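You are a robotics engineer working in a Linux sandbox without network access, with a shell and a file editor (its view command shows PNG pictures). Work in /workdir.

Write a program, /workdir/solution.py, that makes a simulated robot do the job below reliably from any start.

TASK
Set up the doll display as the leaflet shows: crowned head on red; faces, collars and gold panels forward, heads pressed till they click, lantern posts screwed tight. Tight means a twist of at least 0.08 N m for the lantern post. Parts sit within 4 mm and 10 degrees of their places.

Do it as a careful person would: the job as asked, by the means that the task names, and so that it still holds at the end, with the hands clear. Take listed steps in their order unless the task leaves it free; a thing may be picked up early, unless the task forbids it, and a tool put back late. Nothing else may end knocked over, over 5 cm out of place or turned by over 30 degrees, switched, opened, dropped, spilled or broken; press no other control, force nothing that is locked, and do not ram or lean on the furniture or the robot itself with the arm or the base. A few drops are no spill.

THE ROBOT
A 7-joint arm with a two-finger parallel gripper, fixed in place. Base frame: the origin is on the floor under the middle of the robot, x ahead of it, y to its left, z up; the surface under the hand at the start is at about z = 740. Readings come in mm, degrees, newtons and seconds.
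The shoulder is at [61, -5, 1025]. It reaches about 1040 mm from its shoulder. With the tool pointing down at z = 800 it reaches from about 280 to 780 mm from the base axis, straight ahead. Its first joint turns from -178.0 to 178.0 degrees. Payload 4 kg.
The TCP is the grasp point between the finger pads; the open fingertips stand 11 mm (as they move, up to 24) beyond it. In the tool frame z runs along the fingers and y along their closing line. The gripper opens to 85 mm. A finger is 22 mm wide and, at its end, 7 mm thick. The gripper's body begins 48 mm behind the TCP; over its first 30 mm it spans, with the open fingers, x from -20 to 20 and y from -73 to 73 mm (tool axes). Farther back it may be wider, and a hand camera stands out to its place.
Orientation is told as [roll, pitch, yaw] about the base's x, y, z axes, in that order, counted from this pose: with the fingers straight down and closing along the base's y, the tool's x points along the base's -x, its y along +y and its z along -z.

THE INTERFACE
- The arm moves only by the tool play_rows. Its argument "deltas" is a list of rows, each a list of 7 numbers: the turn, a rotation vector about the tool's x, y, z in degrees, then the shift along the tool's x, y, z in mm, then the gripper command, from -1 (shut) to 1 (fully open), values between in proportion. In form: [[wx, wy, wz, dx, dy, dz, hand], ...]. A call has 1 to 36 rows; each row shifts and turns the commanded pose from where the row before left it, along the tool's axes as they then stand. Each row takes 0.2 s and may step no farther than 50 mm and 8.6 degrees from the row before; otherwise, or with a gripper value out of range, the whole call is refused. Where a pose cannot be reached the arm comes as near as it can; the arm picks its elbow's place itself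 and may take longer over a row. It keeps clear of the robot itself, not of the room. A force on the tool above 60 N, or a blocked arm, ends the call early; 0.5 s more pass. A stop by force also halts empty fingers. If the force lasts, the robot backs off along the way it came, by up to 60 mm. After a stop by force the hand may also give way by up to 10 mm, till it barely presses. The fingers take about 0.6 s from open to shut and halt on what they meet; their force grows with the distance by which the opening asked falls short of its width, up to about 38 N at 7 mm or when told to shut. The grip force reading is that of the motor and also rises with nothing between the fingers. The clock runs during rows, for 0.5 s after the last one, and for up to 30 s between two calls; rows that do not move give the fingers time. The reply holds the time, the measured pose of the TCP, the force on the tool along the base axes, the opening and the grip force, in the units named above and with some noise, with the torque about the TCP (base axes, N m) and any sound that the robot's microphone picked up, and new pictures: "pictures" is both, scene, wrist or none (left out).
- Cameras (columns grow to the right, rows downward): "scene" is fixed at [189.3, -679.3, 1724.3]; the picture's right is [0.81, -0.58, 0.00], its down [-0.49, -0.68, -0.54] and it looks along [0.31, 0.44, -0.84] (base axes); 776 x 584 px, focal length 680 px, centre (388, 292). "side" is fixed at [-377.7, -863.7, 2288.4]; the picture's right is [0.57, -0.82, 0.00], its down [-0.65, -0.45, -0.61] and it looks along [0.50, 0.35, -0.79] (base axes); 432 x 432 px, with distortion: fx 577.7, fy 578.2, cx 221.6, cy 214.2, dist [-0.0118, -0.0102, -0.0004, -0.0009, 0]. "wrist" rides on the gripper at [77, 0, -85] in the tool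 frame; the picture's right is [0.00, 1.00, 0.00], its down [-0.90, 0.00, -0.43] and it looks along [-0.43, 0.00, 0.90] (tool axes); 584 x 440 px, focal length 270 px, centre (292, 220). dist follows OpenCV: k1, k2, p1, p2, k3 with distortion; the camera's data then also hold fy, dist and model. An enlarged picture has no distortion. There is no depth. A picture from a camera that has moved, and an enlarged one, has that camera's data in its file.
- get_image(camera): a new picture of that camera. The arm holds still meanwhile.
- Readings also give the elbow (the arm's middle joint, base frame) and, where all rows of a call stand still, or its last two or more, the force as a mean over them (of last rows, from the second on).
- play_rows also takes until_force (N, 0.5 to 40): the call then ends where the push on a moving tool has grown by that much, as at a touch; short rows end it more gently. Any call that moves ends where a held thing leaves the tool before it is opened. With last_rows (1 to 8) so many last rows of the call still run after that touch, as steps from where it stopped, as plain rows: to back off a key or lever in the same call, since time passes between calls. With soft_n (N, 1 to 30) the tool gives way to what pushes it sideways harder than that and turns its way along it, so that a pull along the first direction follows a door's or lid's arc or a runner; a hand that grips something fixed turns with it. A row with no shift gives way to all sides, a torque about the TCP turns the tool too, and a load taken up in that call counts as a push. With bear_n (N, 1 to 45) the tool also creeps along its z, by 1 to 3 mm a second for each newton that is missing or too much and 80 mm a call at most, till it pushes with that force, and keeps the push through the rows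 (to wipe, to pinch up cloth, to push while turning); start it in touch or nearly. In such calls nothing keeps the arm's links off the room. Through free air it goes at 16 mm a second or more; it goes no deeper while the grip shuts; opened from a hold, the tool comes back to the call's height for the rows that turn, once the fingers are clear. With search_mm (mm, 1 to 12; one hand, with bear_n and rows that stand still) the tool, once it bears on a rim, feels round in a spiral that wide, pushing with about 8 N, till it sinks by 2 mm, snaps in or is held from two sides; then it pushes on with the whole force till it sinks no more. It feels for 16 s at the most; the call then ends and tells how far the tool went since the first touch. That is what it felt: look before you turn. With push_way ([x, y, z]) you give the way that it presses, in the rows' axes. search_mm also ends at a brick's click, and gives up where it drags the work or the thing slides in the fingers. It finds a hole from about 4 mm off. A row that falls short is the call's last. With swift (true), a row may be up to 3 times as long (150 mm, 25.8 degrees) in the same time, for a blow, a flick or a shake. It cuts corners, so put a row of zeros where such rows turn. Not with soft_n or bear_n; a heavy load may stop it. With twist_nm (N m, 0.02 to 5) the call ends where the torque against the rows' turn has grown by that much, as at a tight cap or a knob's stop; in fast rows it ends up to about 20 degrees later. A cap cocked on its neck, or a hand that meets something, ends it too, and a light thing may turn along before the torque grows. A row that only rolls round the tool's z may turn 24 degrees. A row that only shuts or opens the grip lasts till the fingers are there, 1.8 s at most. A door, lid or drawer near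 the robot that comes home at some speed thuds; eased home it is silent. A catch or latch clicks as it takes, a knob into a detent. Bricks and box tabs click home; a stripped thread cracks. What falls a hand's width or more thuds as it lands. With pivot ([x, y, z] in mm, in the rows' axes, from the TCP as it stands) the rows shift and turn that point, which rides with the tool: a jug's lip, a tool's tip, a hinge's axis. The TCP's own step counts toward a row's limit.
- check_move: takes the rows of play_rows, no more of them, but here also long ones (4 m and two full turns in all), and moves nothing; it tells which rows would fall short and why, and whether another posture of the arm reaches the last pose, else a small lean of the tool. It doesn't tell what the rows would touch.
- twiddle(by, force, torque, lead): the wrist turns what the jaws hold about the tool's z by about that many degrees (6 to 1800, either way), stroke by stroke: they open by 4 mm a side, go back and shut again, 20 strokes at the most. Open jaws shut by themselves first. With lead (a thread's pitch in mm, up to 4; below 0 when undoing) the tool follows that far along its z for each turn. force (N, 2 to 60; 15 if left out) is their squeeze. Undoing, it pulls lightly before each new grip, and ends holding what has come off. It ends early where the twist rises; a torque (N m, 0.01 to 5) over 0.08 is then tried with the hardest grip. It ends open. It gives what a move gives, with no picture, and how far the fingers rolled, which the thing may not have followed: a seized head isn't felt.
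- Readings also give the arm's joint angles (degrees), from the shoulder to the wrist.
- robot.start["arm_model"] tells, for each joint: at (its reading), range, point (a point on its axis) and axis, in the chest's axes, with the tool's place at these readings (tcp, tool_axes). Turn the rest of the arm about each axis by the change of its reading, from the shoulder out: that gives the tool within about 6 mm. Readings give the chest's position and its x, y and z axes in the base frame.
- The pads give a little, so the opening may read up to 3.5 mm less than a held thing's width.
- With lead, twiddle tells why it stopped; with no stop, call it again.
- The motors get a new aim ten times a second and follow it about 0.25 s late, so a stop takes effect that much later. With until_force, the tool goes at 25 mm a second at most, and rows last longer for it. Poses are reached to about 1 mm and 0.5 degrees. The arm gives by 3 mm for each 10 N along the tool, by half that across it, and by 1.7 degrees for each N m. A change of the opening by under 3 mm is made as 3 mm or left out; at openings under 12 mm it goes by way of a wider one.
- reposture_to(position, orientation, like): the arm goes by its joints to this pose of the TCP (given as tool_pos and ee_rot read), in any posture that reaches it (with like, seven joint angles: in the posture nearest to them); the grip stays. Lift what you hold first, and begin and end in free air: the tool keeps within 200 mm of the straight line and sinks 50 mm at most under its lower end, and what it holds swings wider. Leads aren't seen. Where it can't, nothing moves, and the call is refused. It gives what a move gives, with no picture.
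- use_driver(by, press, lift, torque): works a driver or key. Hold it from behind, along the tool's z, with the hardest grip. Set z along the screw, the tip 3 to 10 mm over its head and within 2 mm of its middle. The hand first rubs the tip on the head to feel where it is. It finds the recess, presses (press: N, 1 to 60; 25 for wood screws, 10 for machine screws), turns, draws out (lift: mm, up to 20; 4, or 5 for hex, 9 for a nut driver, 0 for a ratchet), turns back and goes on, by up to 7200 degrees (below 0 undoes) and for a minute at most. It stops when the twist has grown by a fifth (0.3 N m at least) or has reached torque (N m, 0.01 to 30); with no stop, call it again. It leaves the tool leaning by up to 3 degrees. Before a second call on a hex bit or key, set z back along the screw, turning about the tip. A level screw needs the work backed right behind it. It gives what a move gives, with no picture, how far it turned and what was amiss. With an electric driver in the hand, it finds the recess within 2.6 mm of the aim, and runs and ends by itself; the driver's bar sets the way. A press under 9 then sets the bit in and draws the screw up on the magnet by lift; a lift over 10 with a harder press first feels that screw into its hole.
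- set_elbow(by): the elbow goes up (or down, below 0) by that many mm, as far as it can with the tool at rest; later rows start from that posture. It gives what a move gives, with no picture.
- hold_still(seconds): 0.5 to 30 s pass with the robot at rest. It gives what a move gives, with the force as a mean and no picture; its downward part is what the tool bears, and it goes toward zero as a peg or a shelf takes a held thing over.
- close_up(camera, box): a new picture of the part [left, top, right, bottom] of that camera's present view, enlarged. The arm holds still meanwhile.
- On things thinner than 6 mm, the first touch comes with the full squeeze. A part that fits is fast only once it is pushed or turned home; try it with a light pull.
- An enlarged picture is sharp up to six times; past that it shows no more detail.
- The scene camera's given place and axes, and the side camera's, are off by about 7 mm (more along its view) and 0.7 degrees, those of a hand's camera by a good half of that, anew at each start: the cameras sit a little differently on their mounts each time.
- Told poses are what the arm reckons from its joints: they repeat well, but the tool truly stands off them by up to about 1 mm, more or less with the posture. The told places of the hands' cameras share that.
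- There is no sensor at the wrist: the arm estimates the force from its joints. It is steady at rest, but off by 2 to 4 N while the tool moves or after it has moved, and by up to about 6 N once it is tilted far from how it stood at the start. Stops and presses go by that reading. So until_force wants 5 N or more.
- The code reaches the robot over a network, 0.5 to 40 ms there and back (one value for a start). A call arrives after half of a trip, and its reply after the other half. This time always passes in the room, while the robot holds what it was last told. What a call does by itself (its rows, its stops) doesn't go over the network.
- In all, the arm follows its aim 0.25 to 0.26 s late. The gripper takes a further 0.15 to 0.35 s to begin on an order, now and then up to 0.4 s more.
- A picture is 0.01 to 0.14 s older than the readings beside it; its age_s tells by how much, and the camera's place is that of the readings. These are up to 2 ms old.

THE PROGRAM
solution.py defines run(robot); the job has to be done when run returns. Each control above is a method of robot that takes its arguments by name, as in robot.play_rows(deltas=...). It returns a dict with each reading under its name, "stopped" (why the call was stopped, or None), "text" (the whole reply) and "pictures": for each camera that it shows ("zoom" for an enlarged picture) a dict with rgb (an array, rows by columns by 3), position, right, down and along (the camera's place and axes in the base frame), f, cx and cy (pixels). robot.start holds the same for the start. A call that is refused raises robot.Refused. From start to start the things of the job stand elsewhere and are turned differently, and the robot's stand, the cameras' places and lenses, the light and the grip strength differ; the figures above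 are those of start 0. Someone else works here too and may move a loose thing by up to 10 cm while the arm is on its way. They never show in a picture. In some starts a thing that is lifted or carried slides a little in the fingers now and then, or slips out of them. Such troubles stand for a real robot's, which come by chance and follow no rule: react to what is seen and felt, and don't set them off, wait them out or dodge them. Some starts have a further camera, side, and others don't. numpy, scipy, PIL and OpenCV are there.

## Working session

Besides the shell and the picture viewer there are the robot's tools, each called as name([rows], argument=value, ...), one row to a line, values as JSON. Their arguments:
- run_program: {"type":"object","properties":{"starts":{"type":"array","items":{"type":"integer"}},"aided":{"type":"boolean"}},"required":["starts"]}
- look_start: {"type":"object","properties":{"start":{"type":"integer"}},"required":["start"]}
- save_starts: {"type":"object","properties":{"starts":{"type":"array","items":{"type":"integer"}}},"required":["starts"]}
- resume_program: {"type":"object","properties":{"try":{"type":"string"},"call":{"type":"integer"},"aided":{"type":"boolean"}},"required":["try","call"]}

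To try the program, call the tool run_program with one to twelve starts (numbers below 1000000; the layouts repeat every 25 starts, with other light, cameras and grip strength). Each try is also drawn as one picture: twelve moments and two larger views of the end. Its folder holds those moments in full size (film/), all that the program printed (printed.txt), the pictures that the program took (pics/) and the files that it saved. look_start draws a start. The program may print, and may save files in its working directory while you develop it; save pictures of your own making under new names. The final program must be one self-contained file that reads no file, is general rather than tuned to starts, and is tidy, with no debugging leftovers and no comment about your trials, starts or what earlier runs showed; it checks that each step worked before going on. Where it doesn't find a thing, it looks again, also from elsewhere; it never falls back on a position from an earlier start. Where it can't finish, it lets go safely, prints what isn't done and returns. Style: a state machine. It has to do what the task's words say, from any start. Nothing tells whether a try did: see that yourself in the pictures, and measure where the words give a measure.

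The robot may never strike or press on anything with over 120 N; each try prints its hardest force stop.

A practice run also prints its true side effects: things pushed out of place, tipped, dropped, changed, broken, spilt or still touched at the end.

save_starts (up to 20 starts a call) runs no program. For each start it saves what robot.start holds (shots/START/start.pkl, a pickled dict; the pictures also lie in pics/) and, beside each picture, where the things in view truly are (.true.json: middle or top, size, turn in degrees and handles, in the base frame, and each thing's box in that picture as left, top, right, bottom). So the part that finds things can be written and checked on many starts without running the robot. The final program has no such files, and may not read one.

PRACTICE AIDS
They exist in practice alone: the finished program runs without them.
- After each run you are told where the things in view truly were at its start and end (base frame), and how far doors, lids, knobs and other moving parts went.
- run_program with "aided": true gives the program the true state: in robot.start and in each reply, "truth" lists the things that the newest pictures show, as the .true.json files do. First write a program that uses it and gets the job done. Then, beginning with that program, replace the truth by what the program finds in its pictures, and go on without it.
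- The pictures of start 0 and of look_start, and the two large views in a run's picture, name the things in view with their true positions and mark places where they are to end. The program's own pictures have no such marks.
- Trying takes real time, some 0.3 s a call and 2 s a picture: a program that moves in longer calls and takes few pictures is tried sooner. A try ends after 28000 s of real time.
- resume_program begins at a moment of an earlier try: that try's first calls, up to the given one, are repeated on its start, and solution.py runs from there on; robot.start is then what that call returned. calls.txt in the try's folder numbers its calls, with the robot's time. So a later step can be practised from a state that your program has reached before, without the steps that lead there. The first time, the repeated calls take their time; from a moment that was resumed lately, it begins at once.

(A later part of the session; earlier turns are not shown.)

run_program(starts=[0,3,14])

```text
start 0: the program ran to its end; ended at 374 s after 289 calls; force stops 0; side effects: none; picture: runs/021_start0/film.png
truly, at the start (base frame, mm): doll plinth middle [561.0, -25.0, 768.0], turned -93.0 degrees; screen panel middle [524.0, 215.0, 806.0], turned -91.0 degrees; screen panel middle [574.0, 214.0, 806.0], turned -91.0 degrees; screen panel middle [624.0, 214.0, 806.0], turned -91.0 degrees; rush mat middle [399.0, -148.0, 747.0], turned -124.0 degrees; blue doll body middle [461.0, 368.0, 761.0], turned -108.0 degrees; tree tub middle [470.0, -246.0, 753.0], turned -126.0 degrees; green toy tree middle [641.0, -446.0, 775.0], turned 40.0 degrees; lantern globe middle [743.0, -135.0, 757.0], turned 59.0 degrees; rush mat middle [373.0, 174.0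, 747.0], turned -149.0 degrees; red doll body middle [612.0, 368.0, 761.0], turned -112.0 degrees; tree tub middle [379.0, -289.0, 753.0], turned -85.0 degrees; pink toy tree middle [413.0, -52.0, 775.0], turned 61.0 degrees; lantern globe middle [341.0, -32.0, 757.0], turned -2.0 degrees; capped doll head middle [447.0, -441.0, 754.0], turned 18.0 degrees; lantern post middle [642.0, -355.0, 752.0], turned 171.0 degrees
truly, at the end (base frame, mm): doll plinth middle [561.0, -25.0, 768.0], turned -94.0 degrees; screen panel middle [524.0, 215.0, 806.0], turned -91.0 degrees; screen panel middle [574.0, 214.0, 806.0], turned -91.0 degrees; screen panel middle [624.0, 214.0, 806.0], turned -91.0 degrees; rush mat middle [399.0, -148.0, 747.0], turned -124.0 degrees; blue doll body middle [461.0, 368.0, 761.0], turned -108.0 degrees; tree tub middle [507.0, 86.0, 777.0], turned -5.0 degrees; green toy tree middle [641.0, -446.0, 775.0], turned 40.0 degrees; lantern globe middle [743.0, -135.0, 757.0], turned 59.0 degrees; rush mat middle [373.0, 174.0, 747.0], turned -149.0 degrees; red doll body middle [612.0, 368.0, 761.0], turned -112.0 degrees; tree tub middle [379.0, -289.0, 753.0], turned -85.0 degrees; pink toy tree middle [413.0, -52.0, 775.0], turned 61.0 degrees; lantern globe middle [341.0, -32.0, 757.0], turned -2.0 degrees; capped doll head middle [447.0, -441.0, 754.0], turned 18.0 degrees; lantern post middle [642.0, -355.0, 752.0], turned 171.0 degrees
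tub: it did not go into its place
tub: it did not go into its place
tub: it did not go into its place
tub: it does not sit in its place
tub: it or the plinth was not found
tub: it or the plinth was not found
tub: it or the plinth was not found
tub: it or the plinth was not found
tub: it or the plinth was not found
tub: it or the plinth was not found
Not done: tub, tub, lantern post, lantern post, mat, mat, blue body, red body, capped head, crowned head, lantern globe, lantern globe, green tree, pink tree, screen panel, screen panel, screen panel

start 3: the program ran to its end; ended at 7810 s after 3480 calls; force stops 0; side effects: none; picture: runs/021_start3/film.png
truly, at the start (base frame, mm): doll plinth middle [412.0, 379.0, 768.0], turned -44.0 degrees; screen panel middle [199.0, 545.0, 806.0], turned -23.0 degrees; screen panel middle [218.0, 591.0, 806.0], turned -23.0 degrees; screen panel middle [237.0, 637.0, 806.0], turned -23.0 degrees; rush mat middle [538.0, 615.0, 747.0], turned 108.0 degrees; blue doll body middle [254.0, 310.0, 761.0], turned 166.0 degrees; tree tub middle [604.0, -41.0, 753.0], turned 4.0 degrees; green toy tree middle [709.0, 116.0, 775.0], turned 100.0 degrees; lantern globe middle [494.0, 37.0, 757.0], turned -153.0 degrees; rush mat middle [57.0, 557.0, 747.0], turned 45.0 degrees; red doll body middle [185.0, 404.0, 761.0], turned 122.0 degrees; tree tub middle [336.0, 141.0, 753.0], turned 73.0 degrees; pink toy tree middle [646.0, 338.0, 775.0], turned -167.0 degrees; lantern globe middle [285.0, 218.0, 757.0], turned -78.0 degrees; capped doll head middle [509.0, 183.0, 754.0], turned 111.0 degrees; lantern post middle [401.0, 195.0, 752.0], turned 163.0 degrees
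truly, at the end (base frame, mm): doll plinth middle [412.0, 379.0, 768.0], turned -44.0 degrees; screen panel middle [199.0, 545.0, 806.0], turned -23.0 degrees; screen panel middle [218.0, 591.0, 806.0], turned -23.0 degrees; screen panel middle [237.0, 637.0, 806.0], turned -23.0 degrees; rush mat middle [538.0, 615.0, 747.0], turned 108.0 degrees; blue doll body middle [254.0, 310.0, 761.0], turned 166.0 degrees; tree tub middle [311.0, 392.0, 777.0], turned 62.0 degrees; green toy tree middle [709.0, 116.0, 775.0], turned 100.0 degrees; lantern globe middle [494.0, 37.0, 757.0], turned -153.0 degrees; rush mat middle [57.0, 557.0, 747.0], turned 45.0 degrees; red doll body middle [185.0, 404.0, 761.0], turned 122.0 degrees; tree tub middle [430.0, 278.0, 777.0], turned 111.0 degrees; pink toy tree middle [646.0, 338.0, 775.0], turned -167.0 degrees; lantern globe middle [279.0, 213.0, 757.0], turned -54.0 degrees; capped doll head middle [509.0, 183.0, 754.0], turned 111.0 degrees; lantern post middle [290.0, 287.0, 752.0], turned 127.0 degrees
solution.py:840: RuntimeWarning: invalid value encountered in scalar divide
  self.share = rows[keep, 6] @ facing[keep] / total
lantern post: it slipped out of the fingers
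lantern post: there is no room to grasp it
lantern post: there is no room to grasp it
lantern post: there is no room to grasp it
lantern post: there is no room to grasp it
lantern post: there is no room to grasp it
lantern post: there is no room to grasp it
lantern post: there is no room to grasp it
lantern post: there is no room to grasp it
lantern post: there is no room to grasp it
Not done: lantern post, lantern post, mat, mat, blue body, red body, capped head, crowned head, lantern globe, lantern globe, green tree, pink tree, screen panel, screen panel, screen panel

start 14: the program ran to its end; ended at 13119 s after 8430 calls; force stops 0; side effects: none; picture: runs/021_start14/film.png
truly, at the start (base frame, mm): doll plinth middle [734.0, 67.0, 768.0], turned 168.0 degrees; screen panel middle [584.0, 313.0, 806.0], turned -78.0 degrees; screen panel middle [633.0, 323.0, 806.0], turned -78.0 degrees; screen panel middle [682.0, 333.0, 806.0], turned -78.0 degrees; rush mat middle [426.0, 153.0, 747.0], turned -150.0 degrees; blue doll body middle [413.0, 35.0, 761.0], turned -165.0 degrees; tree tub middle [465.0, -229.0, 753.0], turned -5.0 degrees; green toy tree middle [470.0, -295.0, 775.0], turned 32.0 degrees; lantern globe middle [593.0, -294.0, 757.0], turned -60.0 degrees; rush mat middle [777.0, 380.0, 747.0], turned 88.0 degrees; red doll body middle [458.0, 409.0, 761.0], turned 76.0 degrees; tree tub middle [672.0, -315.0, 753.0], turned 59.0 degrees; pink toy tree middle [516.0, -157.0, 775.0], turned -155.0 degrees; lantern globe middle [392.0, -84.0, 757.0], turned -118.0 degrees; capped doll head middle [773.0, -141.0, 754.0], turned 108.0 degrees; lantern post middle [541.0, -397.0, 752.0], turned 163.0 degrees
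truly, at the end (base frame, mm): doll plinth middle [733.0, 66.0, 768.0], turned 168.0 degrees; screen panel middle [584.0, 313.0, 806.0], turned -78.0 degrees; screen panel middle [633.0, 323.0, 806.0], turned -78.0 degrees; screen panel middle [682.0, 333.0, 806.0], turned -78.0 degrees; rush mat middle [426.0, 153.0, 747.0], turned -150.0 degrees; blue doll body middle [413.0, 35.0, 761.0], turned -165.0 degrees; tree tub middle [665.0, 142.0, 777.0], turned 85.0 degrees; green toy tree middle [470.0, -295.0, 775.0], turned 32.0 degrees; lantern globe middle [593.0, -294.0, 757.0], turned -60.0 degrees; rush mat middle [777.0, 380.0, 747.0], turned 88.0 degrees; red doll body middle [458.0, 409.0, 761.0], turned 76.0 degrees; tree tub middle [826.0, 109.0, 777.0], turned 57.0 degrees; pink toy tree middle [516.0, -157.0, 775.0], turned -155.0 degrees; lantern globe middle [392.0, -84.0, 757.0], turned -118.0 degrees; capped doll head middle [773.0, -141.0, 754.0], turned 108.0 degrees; lantern post middle [650.0, 104.0, 776.0], turned -49.0 degrees
tub: the plinth did not show well enough to calibrate the camera
tub: the plinth did not show well enough to calibrate the camera
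lantern post: it slipped out of the fingers
lantern post: it or the plinth was not found
lantern post: it or the plinth was not found
lantern post: it or the plinth was not found
lantern post: it or the plinth was not found
lantern post: it or the plinth was not found
lantern post: it or the plinth was not found
lantern post: it or the plinth was not found
lantern post: it or the plinth was not found
lantern post: it or the plinth was not found
Not done: lantern post, lantern post, mat, mat, blue body, red body, capped head, crowned head, lantern globe, lantern globe, green tree, pink tree, screen panel, screen panel, screen panel
```

```bash
cd /workdir; head -70 runs/021_start0/log.txt | cut -c1-170; du -sh runs/021*; df -h /workdir | tail -1
```

```text
   0     0 == survey tub
  26    36   spin rack q=None view [4, 6, 8] moved [0. 0. 0. 0. 0. 0.]
  32    71   lost ['blue body'] cpu 25.2 mount [-3.1  3.  -7.8  0.2 -0.4  0. ]
  32    71 == search tub
  56   101   lost ['blue body'] cpu 2.1 mount [-3.1  3.  -7.8  0.2 -0.4  0. ]
  56   101 == choose 
  56   101 == plan tub
  56   101   plan plinth w 34 gaps (56, 56) cost 0.3 tilt 8 8 cpu 1.0
  56   101 == approach tub
  58   106     set_e   F [-0.3, -1.4, -0.4] Tz -0.05 gap 56.4 q3 19.9  
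  59   108   best_fit tub q=0.74 view [59] moved [ 0.2 -0.7 -0.   0.   0.   0. ]
  60   108   fit tub q=0.87 view [60] moved [ 0.1 -0.1  0.  -0.  -0.  -0. ]
  60   108 == grip tub
  63   110     play_ 9.0  F [-0.1, -1.0, 0.2] Tz -0.21 gap 56.0 q3 18.2  
  64   111     play_   F [-0.5, -0.6, 1.8] Tz -0.18 gap 33.5 q3 18.2  
  65   114 == carry tub
  67   116   best_fit plinth q=0.74 view [67] moved [ 0.3 -0.4 -0.   0.  -0.  -0.1]
  68   116   best_fit tub q=0.82 view [68] moved [-13.6  -4.3   1.7  -7.9  26.7   0.3]
  68   116 == plan tub
  68   116   plan plinth w 34 gaps (56, 56) cost 0.8 tilt 8 20 cpu 0.0
  68   116 == carry tub
  70   120     set_e   F [-0.8, -2.3, 0.2] Tz -0.08 gap 33.5 q3 -1.3  
  71   122   best_fit plinth q=0.79 view [71] moved [-0.2  0.7 -0.  -0.   0.   0.1]
  72   122   best_fit tub q=0.76 view [72] moved [ 0.3 -0.5  0.2 -1.3 -0.2  0. ]
  72   122 == insert tub
  74   123     play_ 7.0 [ 0.3 -0.7 11.7  0.1 -0.2  0.2] F [-0.6, -3.0, 1.0] Tz -0.08 gap 33.5 q3 -3.2  stopped in row 4: the force on the tool changed by
  75   125     play_ 7.0 [ 0.5 -0.8 11.7  0.1 -0.3  0.1] F [-1.1, -2.8, 1.0] Tz -0.13 gap 33.5 q3 -3.3  stopped in row 3: the force on the tool changed by
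  76   126     play_ 12.0 [ 0.8 -1.  11.6  0.1 -0.3  0.1] F [-0.5, -2.3, 0.5] Tz -0.03 gap 33.5 q3 -3.4  stopped in row 4: the force on the tool changed by
  80   130     play_ 7.0 [ 0.1 -2.  11.5 -0.1  0.4 -0.4] F [-0.9, -3.0, 1.0] Tz -0.14 gap 33.5 q3 -3.1  stopped in row 3: the force on the tool changed by
  81   131     play_ 7.0 [ 0.2 -1.9 11.5 -0.1  0.4 -0.4] F [-0.1, -2.4, 0.6] Tz -0.08 gap 33.5 q3 -3.2  stopped in row 3: the force on the tool changed by
  82   132     play_ 12.0 [ 0.3 -2.1 11.5 -0.1  0.4 -0.4] F [-0.4, -1.8, 2.5] Tz -0.12 gap 33.5 q3 -3.3  stopped in row 4: the force on the tool changed by
  86   136     play_ 7.0 [-0.5  3.9  3.3  0.1  0.3  0.2] F [-1.0, 0.5, 2.9] Tz -0.08 gap 33.5 q3 -4.3  stopped in row 7: the force on the tool changed by
  87   138     play_ 7.0 [-0.5  3.   3.4  0.2  0.1  0.2] F [0.1, -1.5, 1.7] Tz -0.08 gap 33.5 q3 -4.5  stopped in row 3: the force on the tool changed by
  88   139     play_ 12.0 [-0.5  3.4  3.1  0.3  0.1  0.2] F [0.1, -0.5, 1.9] Tz 0.08 gap 33.5 q3 -4.7  stopped in row 3: the force on the tool changed by
  89   141   !! Trouble('it did not go into its place') 
  89   141 == recover tub
  90   142 == choose 
  90   142 == plan tub
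  90   142   plan plinth w 34 gaps (56, 56) cost 0.9 tilt 22 22 cpu 0.0
  90   142 == carry tub
  92   143   best_fit plinth q=0.81 view [92] moved [ 0.3  0.1 -0.  -0.   0.  -0. ]
  93   143   best_fit tub q=0.7 view [93] moved [-0.4 -2.2  0.3 -3.1  0.2  0.1]
  93   143 == insert tub
  96   146     play_ 7.0 [-0.6  0.8  3.7  0.   0.1 -0. ] F [-0.9, -1.9, 1.2] Tz -0.13 gap 33.5 q3 -7.2  stopped in row 6: the force on the tool changed by
  97   147     play_ 7.0 [-1.1  0.4  3.5  0.   0.1 -0. ] F [-1.0, -2.1, 2.4] Tz -0.1 gap 33.5 q3 -7.4  stopped in row 3: the force on the tool changed by
  98   149     play_ 12.0 [-0.4  1.3  2.8  0.3  0.1  0.2] F [-1.8, -0.1, 3.4] Tz -0.06 gap 33.5 q3 -7.7  stopped in row 3: the force on the tool changed by
  99   151   !! Trouble('it did not go into its place') 
  99   151 == recover tub
 100   152 == choose 
 100   152 == plan tub
 100   152   plan plinth w 34 gaps (56, 56) cost 1.1 tilt 25 25 cpu 0.0
 100   152 == carry tub
 102   153   best_fit plinth q=0.78 view [102] moved [-0.3 -0.1 -0.  -0.   0.   0. ]
 103   153   best_fit tub q=0.63 view [103] moved [-0.1 -0.1  0.1 -0.2  0.   0. ]
 103   153 == insert tub
 105   155     play_ 7.0 [ 0.   0.7  3.5 -0.1 -0.2 -0.2] F [-1.3, -0.4, 3.3] Tz -0.14 gap 33.5 q3 -8.6  stopped in row 6: the force on the tool changed by
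 106   156     play_ 7.0 [ 0.1 -0.   3.9 -0.2 -0.2 -0.3] F [-1.6, -2.4, 3.1] Tz -0.23 gap 33.5 q3 -8.6  stopped in row 3: the force on the tool changed by
 107   158     play_ 12.0 [ 0.6  0.5  3.5  0.  -0.4 -0.2] F [-0.6, -1.6, 3.7] Tz -0.15 gap 33.5 q3 -8.9  stopped in row 3: the force on the tool changed by
 108   160   !! Trouble('it did not go into its place') 
 108   160 == recover tub
 109   161 == choose 
 109   161 == plan tub
 109   161   plan plinth w 34 gaps (56, 56) cost 1.1 tilt 24 25 cpu 0.0
 109   161 == carry tub
 111   162   best_fit plinth q=0.8 view [111] moved [ 0.2  0.  -0.  -0.  -0.  -0. ]
 112   162   best_fit tub q=0.67 view [112] moved [ 0.  -0.6  0.  -0.7 -0.1  0. ]
 112   162 == insert tub
 114   164     play_ 7.0 [-0.3  0.8  2.3 -0.2  0.2  0.3] F [-1.4, -1.9, 0.3] Tz -0.11 gap 33.5 q3 -9.6  stopped in row 6: the force on the tool changed by
 115   165     play_ 7.0 [-0.3  0.5  2.5 -0.2  0.2  0.4] F [-0.7, -1.5, 0.0] Tz -0.14 gap 33.5 q3 -9.7  stopped in row 3: the force on the tool changed by
 116   167     play_ 12.0 [-0.1  1.2  1.8  0.   0.1  0.4] F [-2.8, -0.8, 10.1] Tz -0.15 gap 33.5 q3 -10.0  
85M	runs/021_start0
2.9G	runs/021_start14
1.2G	runs/021_start3
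/dev/vda        252G  6.2G   75G   8% /
```

```bash
cd /workdir
for s in 3 14; do grep -c "" runs/021_start$s/log.txt; grep -v "play_\|set_e" runs/021_start$s/log.txt | head -95 | tail -72 | cut -c1-150; done
```

```text
6021
  53    98   fit tub q=0.85 view [53] moved [ 0.6 -1.   0.   0.  -0.  -0. ]
  53    98 == grip tub
  58   104 == carry tub
  60   106   best_fit plinth q=0.78 view [60] moved [ 0.1  0.3  0.  -0.  -0.   0. ]
  61   106   best_fit tub q=0.79 view [61] moved [ 0.6 -0.3  0.2 -0.5 -1.4 -0. ]
  61   106 == insert tub
  67   113 == release tub
  69   116 == verify tub
  70   116   fit plinth q=0.81 view [70] moved [-0.2 -0.4  0.  -0.  -0.   0. ]
  71   116   fit tub q=0.87 view [71] moved [ 0.1  0.2  0.3  0.1 -0.1  0. ]
  71   116 == choose 
  71   116 == plan lantern post
  71   116   plan plinth w 13.4 gaps (35.4, 35.4) cost 7.8 tilt 31 60 cpu 0.2
  71   116 == approach lantern post
  73   120   best_fit lantern post q=0.75 view [73] moved [0.8 0.7 0.  0.  0.  0.2]
  74   120   fit lantern post q=0.78 view [74] moved [-0.4  0.1  0.4 -0.  -0.   0. ]
  74   120 == grip lantern post
  78   125 == carry lantern post
  81   132   best_fit plinth q=0.0 view [81] moved [0. 0. 0. 0. 0. 0.]
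  81   132 == search lantern post
  83   137   lost [] cpu 0.6 mount [-0.6 -1.6 -9.1  0.  -0.1  0.1]
  83   137 == choose 
  83   137 == plan lantern post
  83   137   plan plinth w 13.4 gaps (35.4, 35.4) cost 3.7 tilt 10 60 cpu 0.0
  83   137 == carry lantern post
  85   141   best_fit plinth q=0.0 view [85] moved [0. 0. 0. 0. 0. 0.]
  85   141 == search lantern post
  87   146   lost [] cpu 0.6 mount [-0.6 -1.6 -9.1  0.  -0.1  0.1]
  87   146 == choose 
  87   146 == plan lantern post
  87   146   plan plinth w 13.4 gaps (35.4, 35.4) cost 3.7 tilt 10 60 cpu 0.0
  87   146 == carry lantern post
  89   150   best_fit plinth q=0.0 view [89] moved [0. 0. 0. 0. 0. 0.]
  89   150 == search lantern post
  91   155   lost [] cpu 0.7 mount [-0.6 -1.6 -9.1  0.  -0.1  0.1]
  91   155 == choose 
  91   155 == plan lantern post
  91   155   plan plinth w 13.4 gaps (35.4, 35.4) cost 3.7 tilt 10 60 cpu 0.0
  91   155 == carry lantern post
  93   160   best_fit plinth q=0.0 view [93] moved [0. 0. 0. 0. 0. 0.]
  93   160 == search lantern post
  95   164   lost [] cpu 0.6 mount [-0.6 -1.6 -9.1  0.  -0.1  0.1]
  95   164 == choose 
  95   164 == plan lantern post
  95   164   plan plinth w 13.4 gaps (35.4, 35.4) cost 3.7 tilt 10 60 cpu 0.0
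  95   164 == carry lantern post
  97   169   best_fit plinth q=0.0 view [97] moved [0. 0. 0. 0. 0. 0.]
  97   169 == search lantern post
  99   173   lost [] cpu 0.5 mount [-0.6 -1.6 -9.1  0.  -0.1  0.1]
  99   173 == choose 
  99   173 == plan lantern post
  99   173   plan plinth w 13.4 gaps (35.4, 35.4) cost 3.7 tilt 10 60 cpu 0.0
  99   173 == carry lantern post
 101   178   best_fit plinth q=0.0 view [101] moved [0. 0. 0. 0. 0. 0.]
 101   178 == search lantern post
 103   182   lost [] cpu 0.6 mount [-0.6 -1.6 -9.1  0.  -0.1  0.1]
 103   182 == choose 
 103   182 == plan lantern post
 103   182   plan plinth w 13.4 gaps (35.4, 35.4) cost 3.7 tilt 10 60 cpu 0.0
 103   182 == carry lantern post
 105   187   best_fit plinth q=0.0 view [105] moved [0. 0. 0. 0. 0. 0.]
 105   187 == search lantern post
 107   192   lost [] cpu 0.6 mount [-0.6 -1.6 -9.1  0.  -0.1  0.1]
 107   192 == choose 
 107   192 == plan lantern post
 107   192   plan plinth w 13.4 gaps (35.4, 35.4) cost 3.7 tilt 10 60 cpu 0.0
 107   192 == carry lantern post
 109   196   best_fit plinth q=0.0 view [109] moved [0. 0. 0. 0. 0. 0.]
 109   196 == search lantern post
 111   201   lost [] cpu 0.9 mount [-0.6 -1.6 -9.1  0.  -0.1  0.1]
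 111   201 == choose 
 111   201 == plan lantern post
14087
 102   153   fit tub q=0.95 view [102] moved [-0.6  0.5 -0.2  0.1 -0.  -0. ]
 102   153 == choose 
 102   153 == plan tub
 102   153   plan plinth w 34 gaps (56, 56) cost 0.2 tilt 0 0 cpu 1.5
 102   153 == approach tub
 104   158   best_fit tub q=0.8 view [104] moved [ 0.7  1.1 -0.  -0.   0.   0. ]
 105   158   fit tub q=0.87 view [105] moved [ 0.3 -0.   0.  -0.  -0.  -0. ]
 105   158 == grip tub
 110   165 == carry tub
 112   169   best_fit plinth q=0.84 view [112] moved [-0.2 -0.2  0.   0.   0.   0. ]
 113   169   best_fit tub q=0.84 view [113] moved [ 0.1  0.8  0.7  1.5  0.4 -0. ]
 113   169 == insert tub
 116   173 == release tub
 118   176 == verify tub
 119   176   fit plinth q=0.84 view [119] moved [ 0.1  0.2  0.  -0.   0.   0.1]
 120   176   fit tub q=0.89 view [120] moved [ 0.   0.   0.2  0.1 -0.2 -0. ]
 120   176 == choose 
 120   176 == plan lantern post
 120   176   plan plinth w 13.4 gaps (35.4, 35.4) cost 7.5 tilt 39 52 cpu 0.5
 120   176 == approach lantern post
 122   183   best_fit lantern post q=0.74 view [122] moved [ 0.7  2.  -0.1  0.1  0.1  0.3]
 123   183   fit lantern post q=0.8 view [123] moved [-0.3 -0.1  0.4  0.   0.  -0.1]
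 123   183 == grip lantern post
 128   189 == carry lantern post
 130   196   best_fit plinth q=0.0 view [130] moved [0. 0. 0. 0. 0. 0.]
 130   196 == search lantern post
 133   200   lost [] cpu 0.4 mount [-0.6  4.5 -6.3  0.5  0.2 -0.2]
 133   200 == choose 
 133   200 == plan lantern post
 133   200   plan plinth w 13.4 gaps (35.4, 35.4) cost 2.7 tilt 10 53 cpu 0.0
 133   200 == carry lantern post
 135   204   best_fit plinth q=0.0 view [135] moved [0. 0. 0. 0. 0. 0.]
 135   204 == search lantern post
 137   207   lost [] cpu 0.5 mount [-0.6  4.5 -6.3  0.5  0.2 -0.2]
 137   207 == choose 
 137   207 == plan lantern post
 137   207   plan plinth w 13.4 gaps (35.4, 35.4) cost 2.7 tilt 10 53 cpu 0.0
 137   207 == carry lantern post
 139   210   best_fit plinth q=0.0 view [139] moved [0. 0. 0. 0. 0. 0.]
 139   210 == search lantern post
 141   214   lost [] cpu 0.4 mount [-0.6  4.5 -6.3  0.5  0.2 -0.2]
 141   214 == choose 
 141   214 == plan lantern post
 141   214   plan plinth w 13.4 gaps (35.4, 35.4) cost 2.7 tilt 10 53 cpu 0.0
 141   214 == carry lantern post
 143   217   best_fit plinth q=0.0 view [143] moved [0. 0. 0. 0. 0. 0.]
 143   217 == search lantern post
 145   220   lost [] cpu 0.5 mount [-0.6  4.5 -6.3  0.5  0.2 -0.2]
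 145   220 == choose 
 145   220 == plan lantern post
 145   220   plan plinth w 13.4 gaps (35.4, 35.4) cost 2.7 tilt 10 53 cpu 0.0
 145   220 == carry lantern post
 147   224   best_fit plinth q=0.0 view [147] moved [0. 0. 0. 0. 0. 0.]
 147   224 == search lantern post
 149   227   lost [] cpu 0.4 mount [-0.6  4.5 -6.3  0.5  0.2 -0.2]
 149   227 == choose 
 149   227 == plan lantern post
 149   227   plan plinth w 13.4 gaps (35.4, 35.4) cost 2.7 tilt 10 53 cpu 0.0
 149   227 == carry lantern post
 151   230   best_fit plinth q=0.0 view [151] moved [0. 0. 0. 0. 0. 0.]
 151   230 == search lantern post
 153   233   lost [] cpu 0.4 mount [-0.6  4.5 -6.3  0.5  0.2 -0.2]
 153   233 == choose 
 153   233 == plan lantern post
 153   233   plan plinth w 13.4 gaps (35.4, 35.4) cost 2.7 tilt 10 53 cpu 0.0
 153   233 == carry lantern post
 155   236   best_fit plinth q=0.0 view [155] moved [0. 0. 0. 0. 0. 0.]
 155   236 == search lantern post
 157   240   lost [] cpu 0.5 mount [-0.6  4.5 -6.3  0.5  0.2 -0.2]
 157   240 == choose 
 157   240 == plan lantern post
 157   240   plan plinth w 13.4 gaps (35.4, 35.4) cost 2.7 tilt 10 53 cpu 0.0
```

```bash
cd /workdir && wc -l src/*.py dev/*.py dev/*.sh && df -h . | tail -1
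```

```text
   267 src/a_geometry.py
   282 src/b_parts.py
   137 src/c_arm.py
   455 src/d_vision.py
   203 src/e_plan.py
   422 src/f_task.py
    76 dev/arm1.py
    40 dev/bundle.py
    27 dev/cal0.py
    20 dev/col0.py
    23 dev/e1.py
    19 dev/e10.py
     8 dev/e11.py
    26 dev/e2.py
    28 dev/e3.py
    24 dev/e4.py
    28 dev/e5.py
    11 dev/e6.py
    15 dev/e7.py
    15 dev/e8.py
    19 dev/e9.py
    23 dev/fake.py
    36 dev/fit1.py
    21 dev/handov.py
    76 dev/hooks.py
    30 dev/kin0.py
    18 dev/leaf.py
    13 dev/lib.py
    50 dev/lib0.py
    11 dev/m8.py
    52 dev/m_parts.py
    16 dev/m_plinth.py
    33 dev/m_tex.py
    46 dev/meas.py
    22 dev/reach.py
     8 dev/setup.py
    13 dev/sheet.py
     5 dev/showlog.py
    11 dev/t1.py
    14 dev/t2.py
    22 dev/t3.py
    12 dev/util.py
    25 dev/v1.py
    10 dev/v2.py
    13 dev/w0.py
    41 dev/x1.py
     1 dev/both.sh
     2 dev/mk.sh
  2769 total
/dev/vda        252G  6.2G   75G   8% /
```

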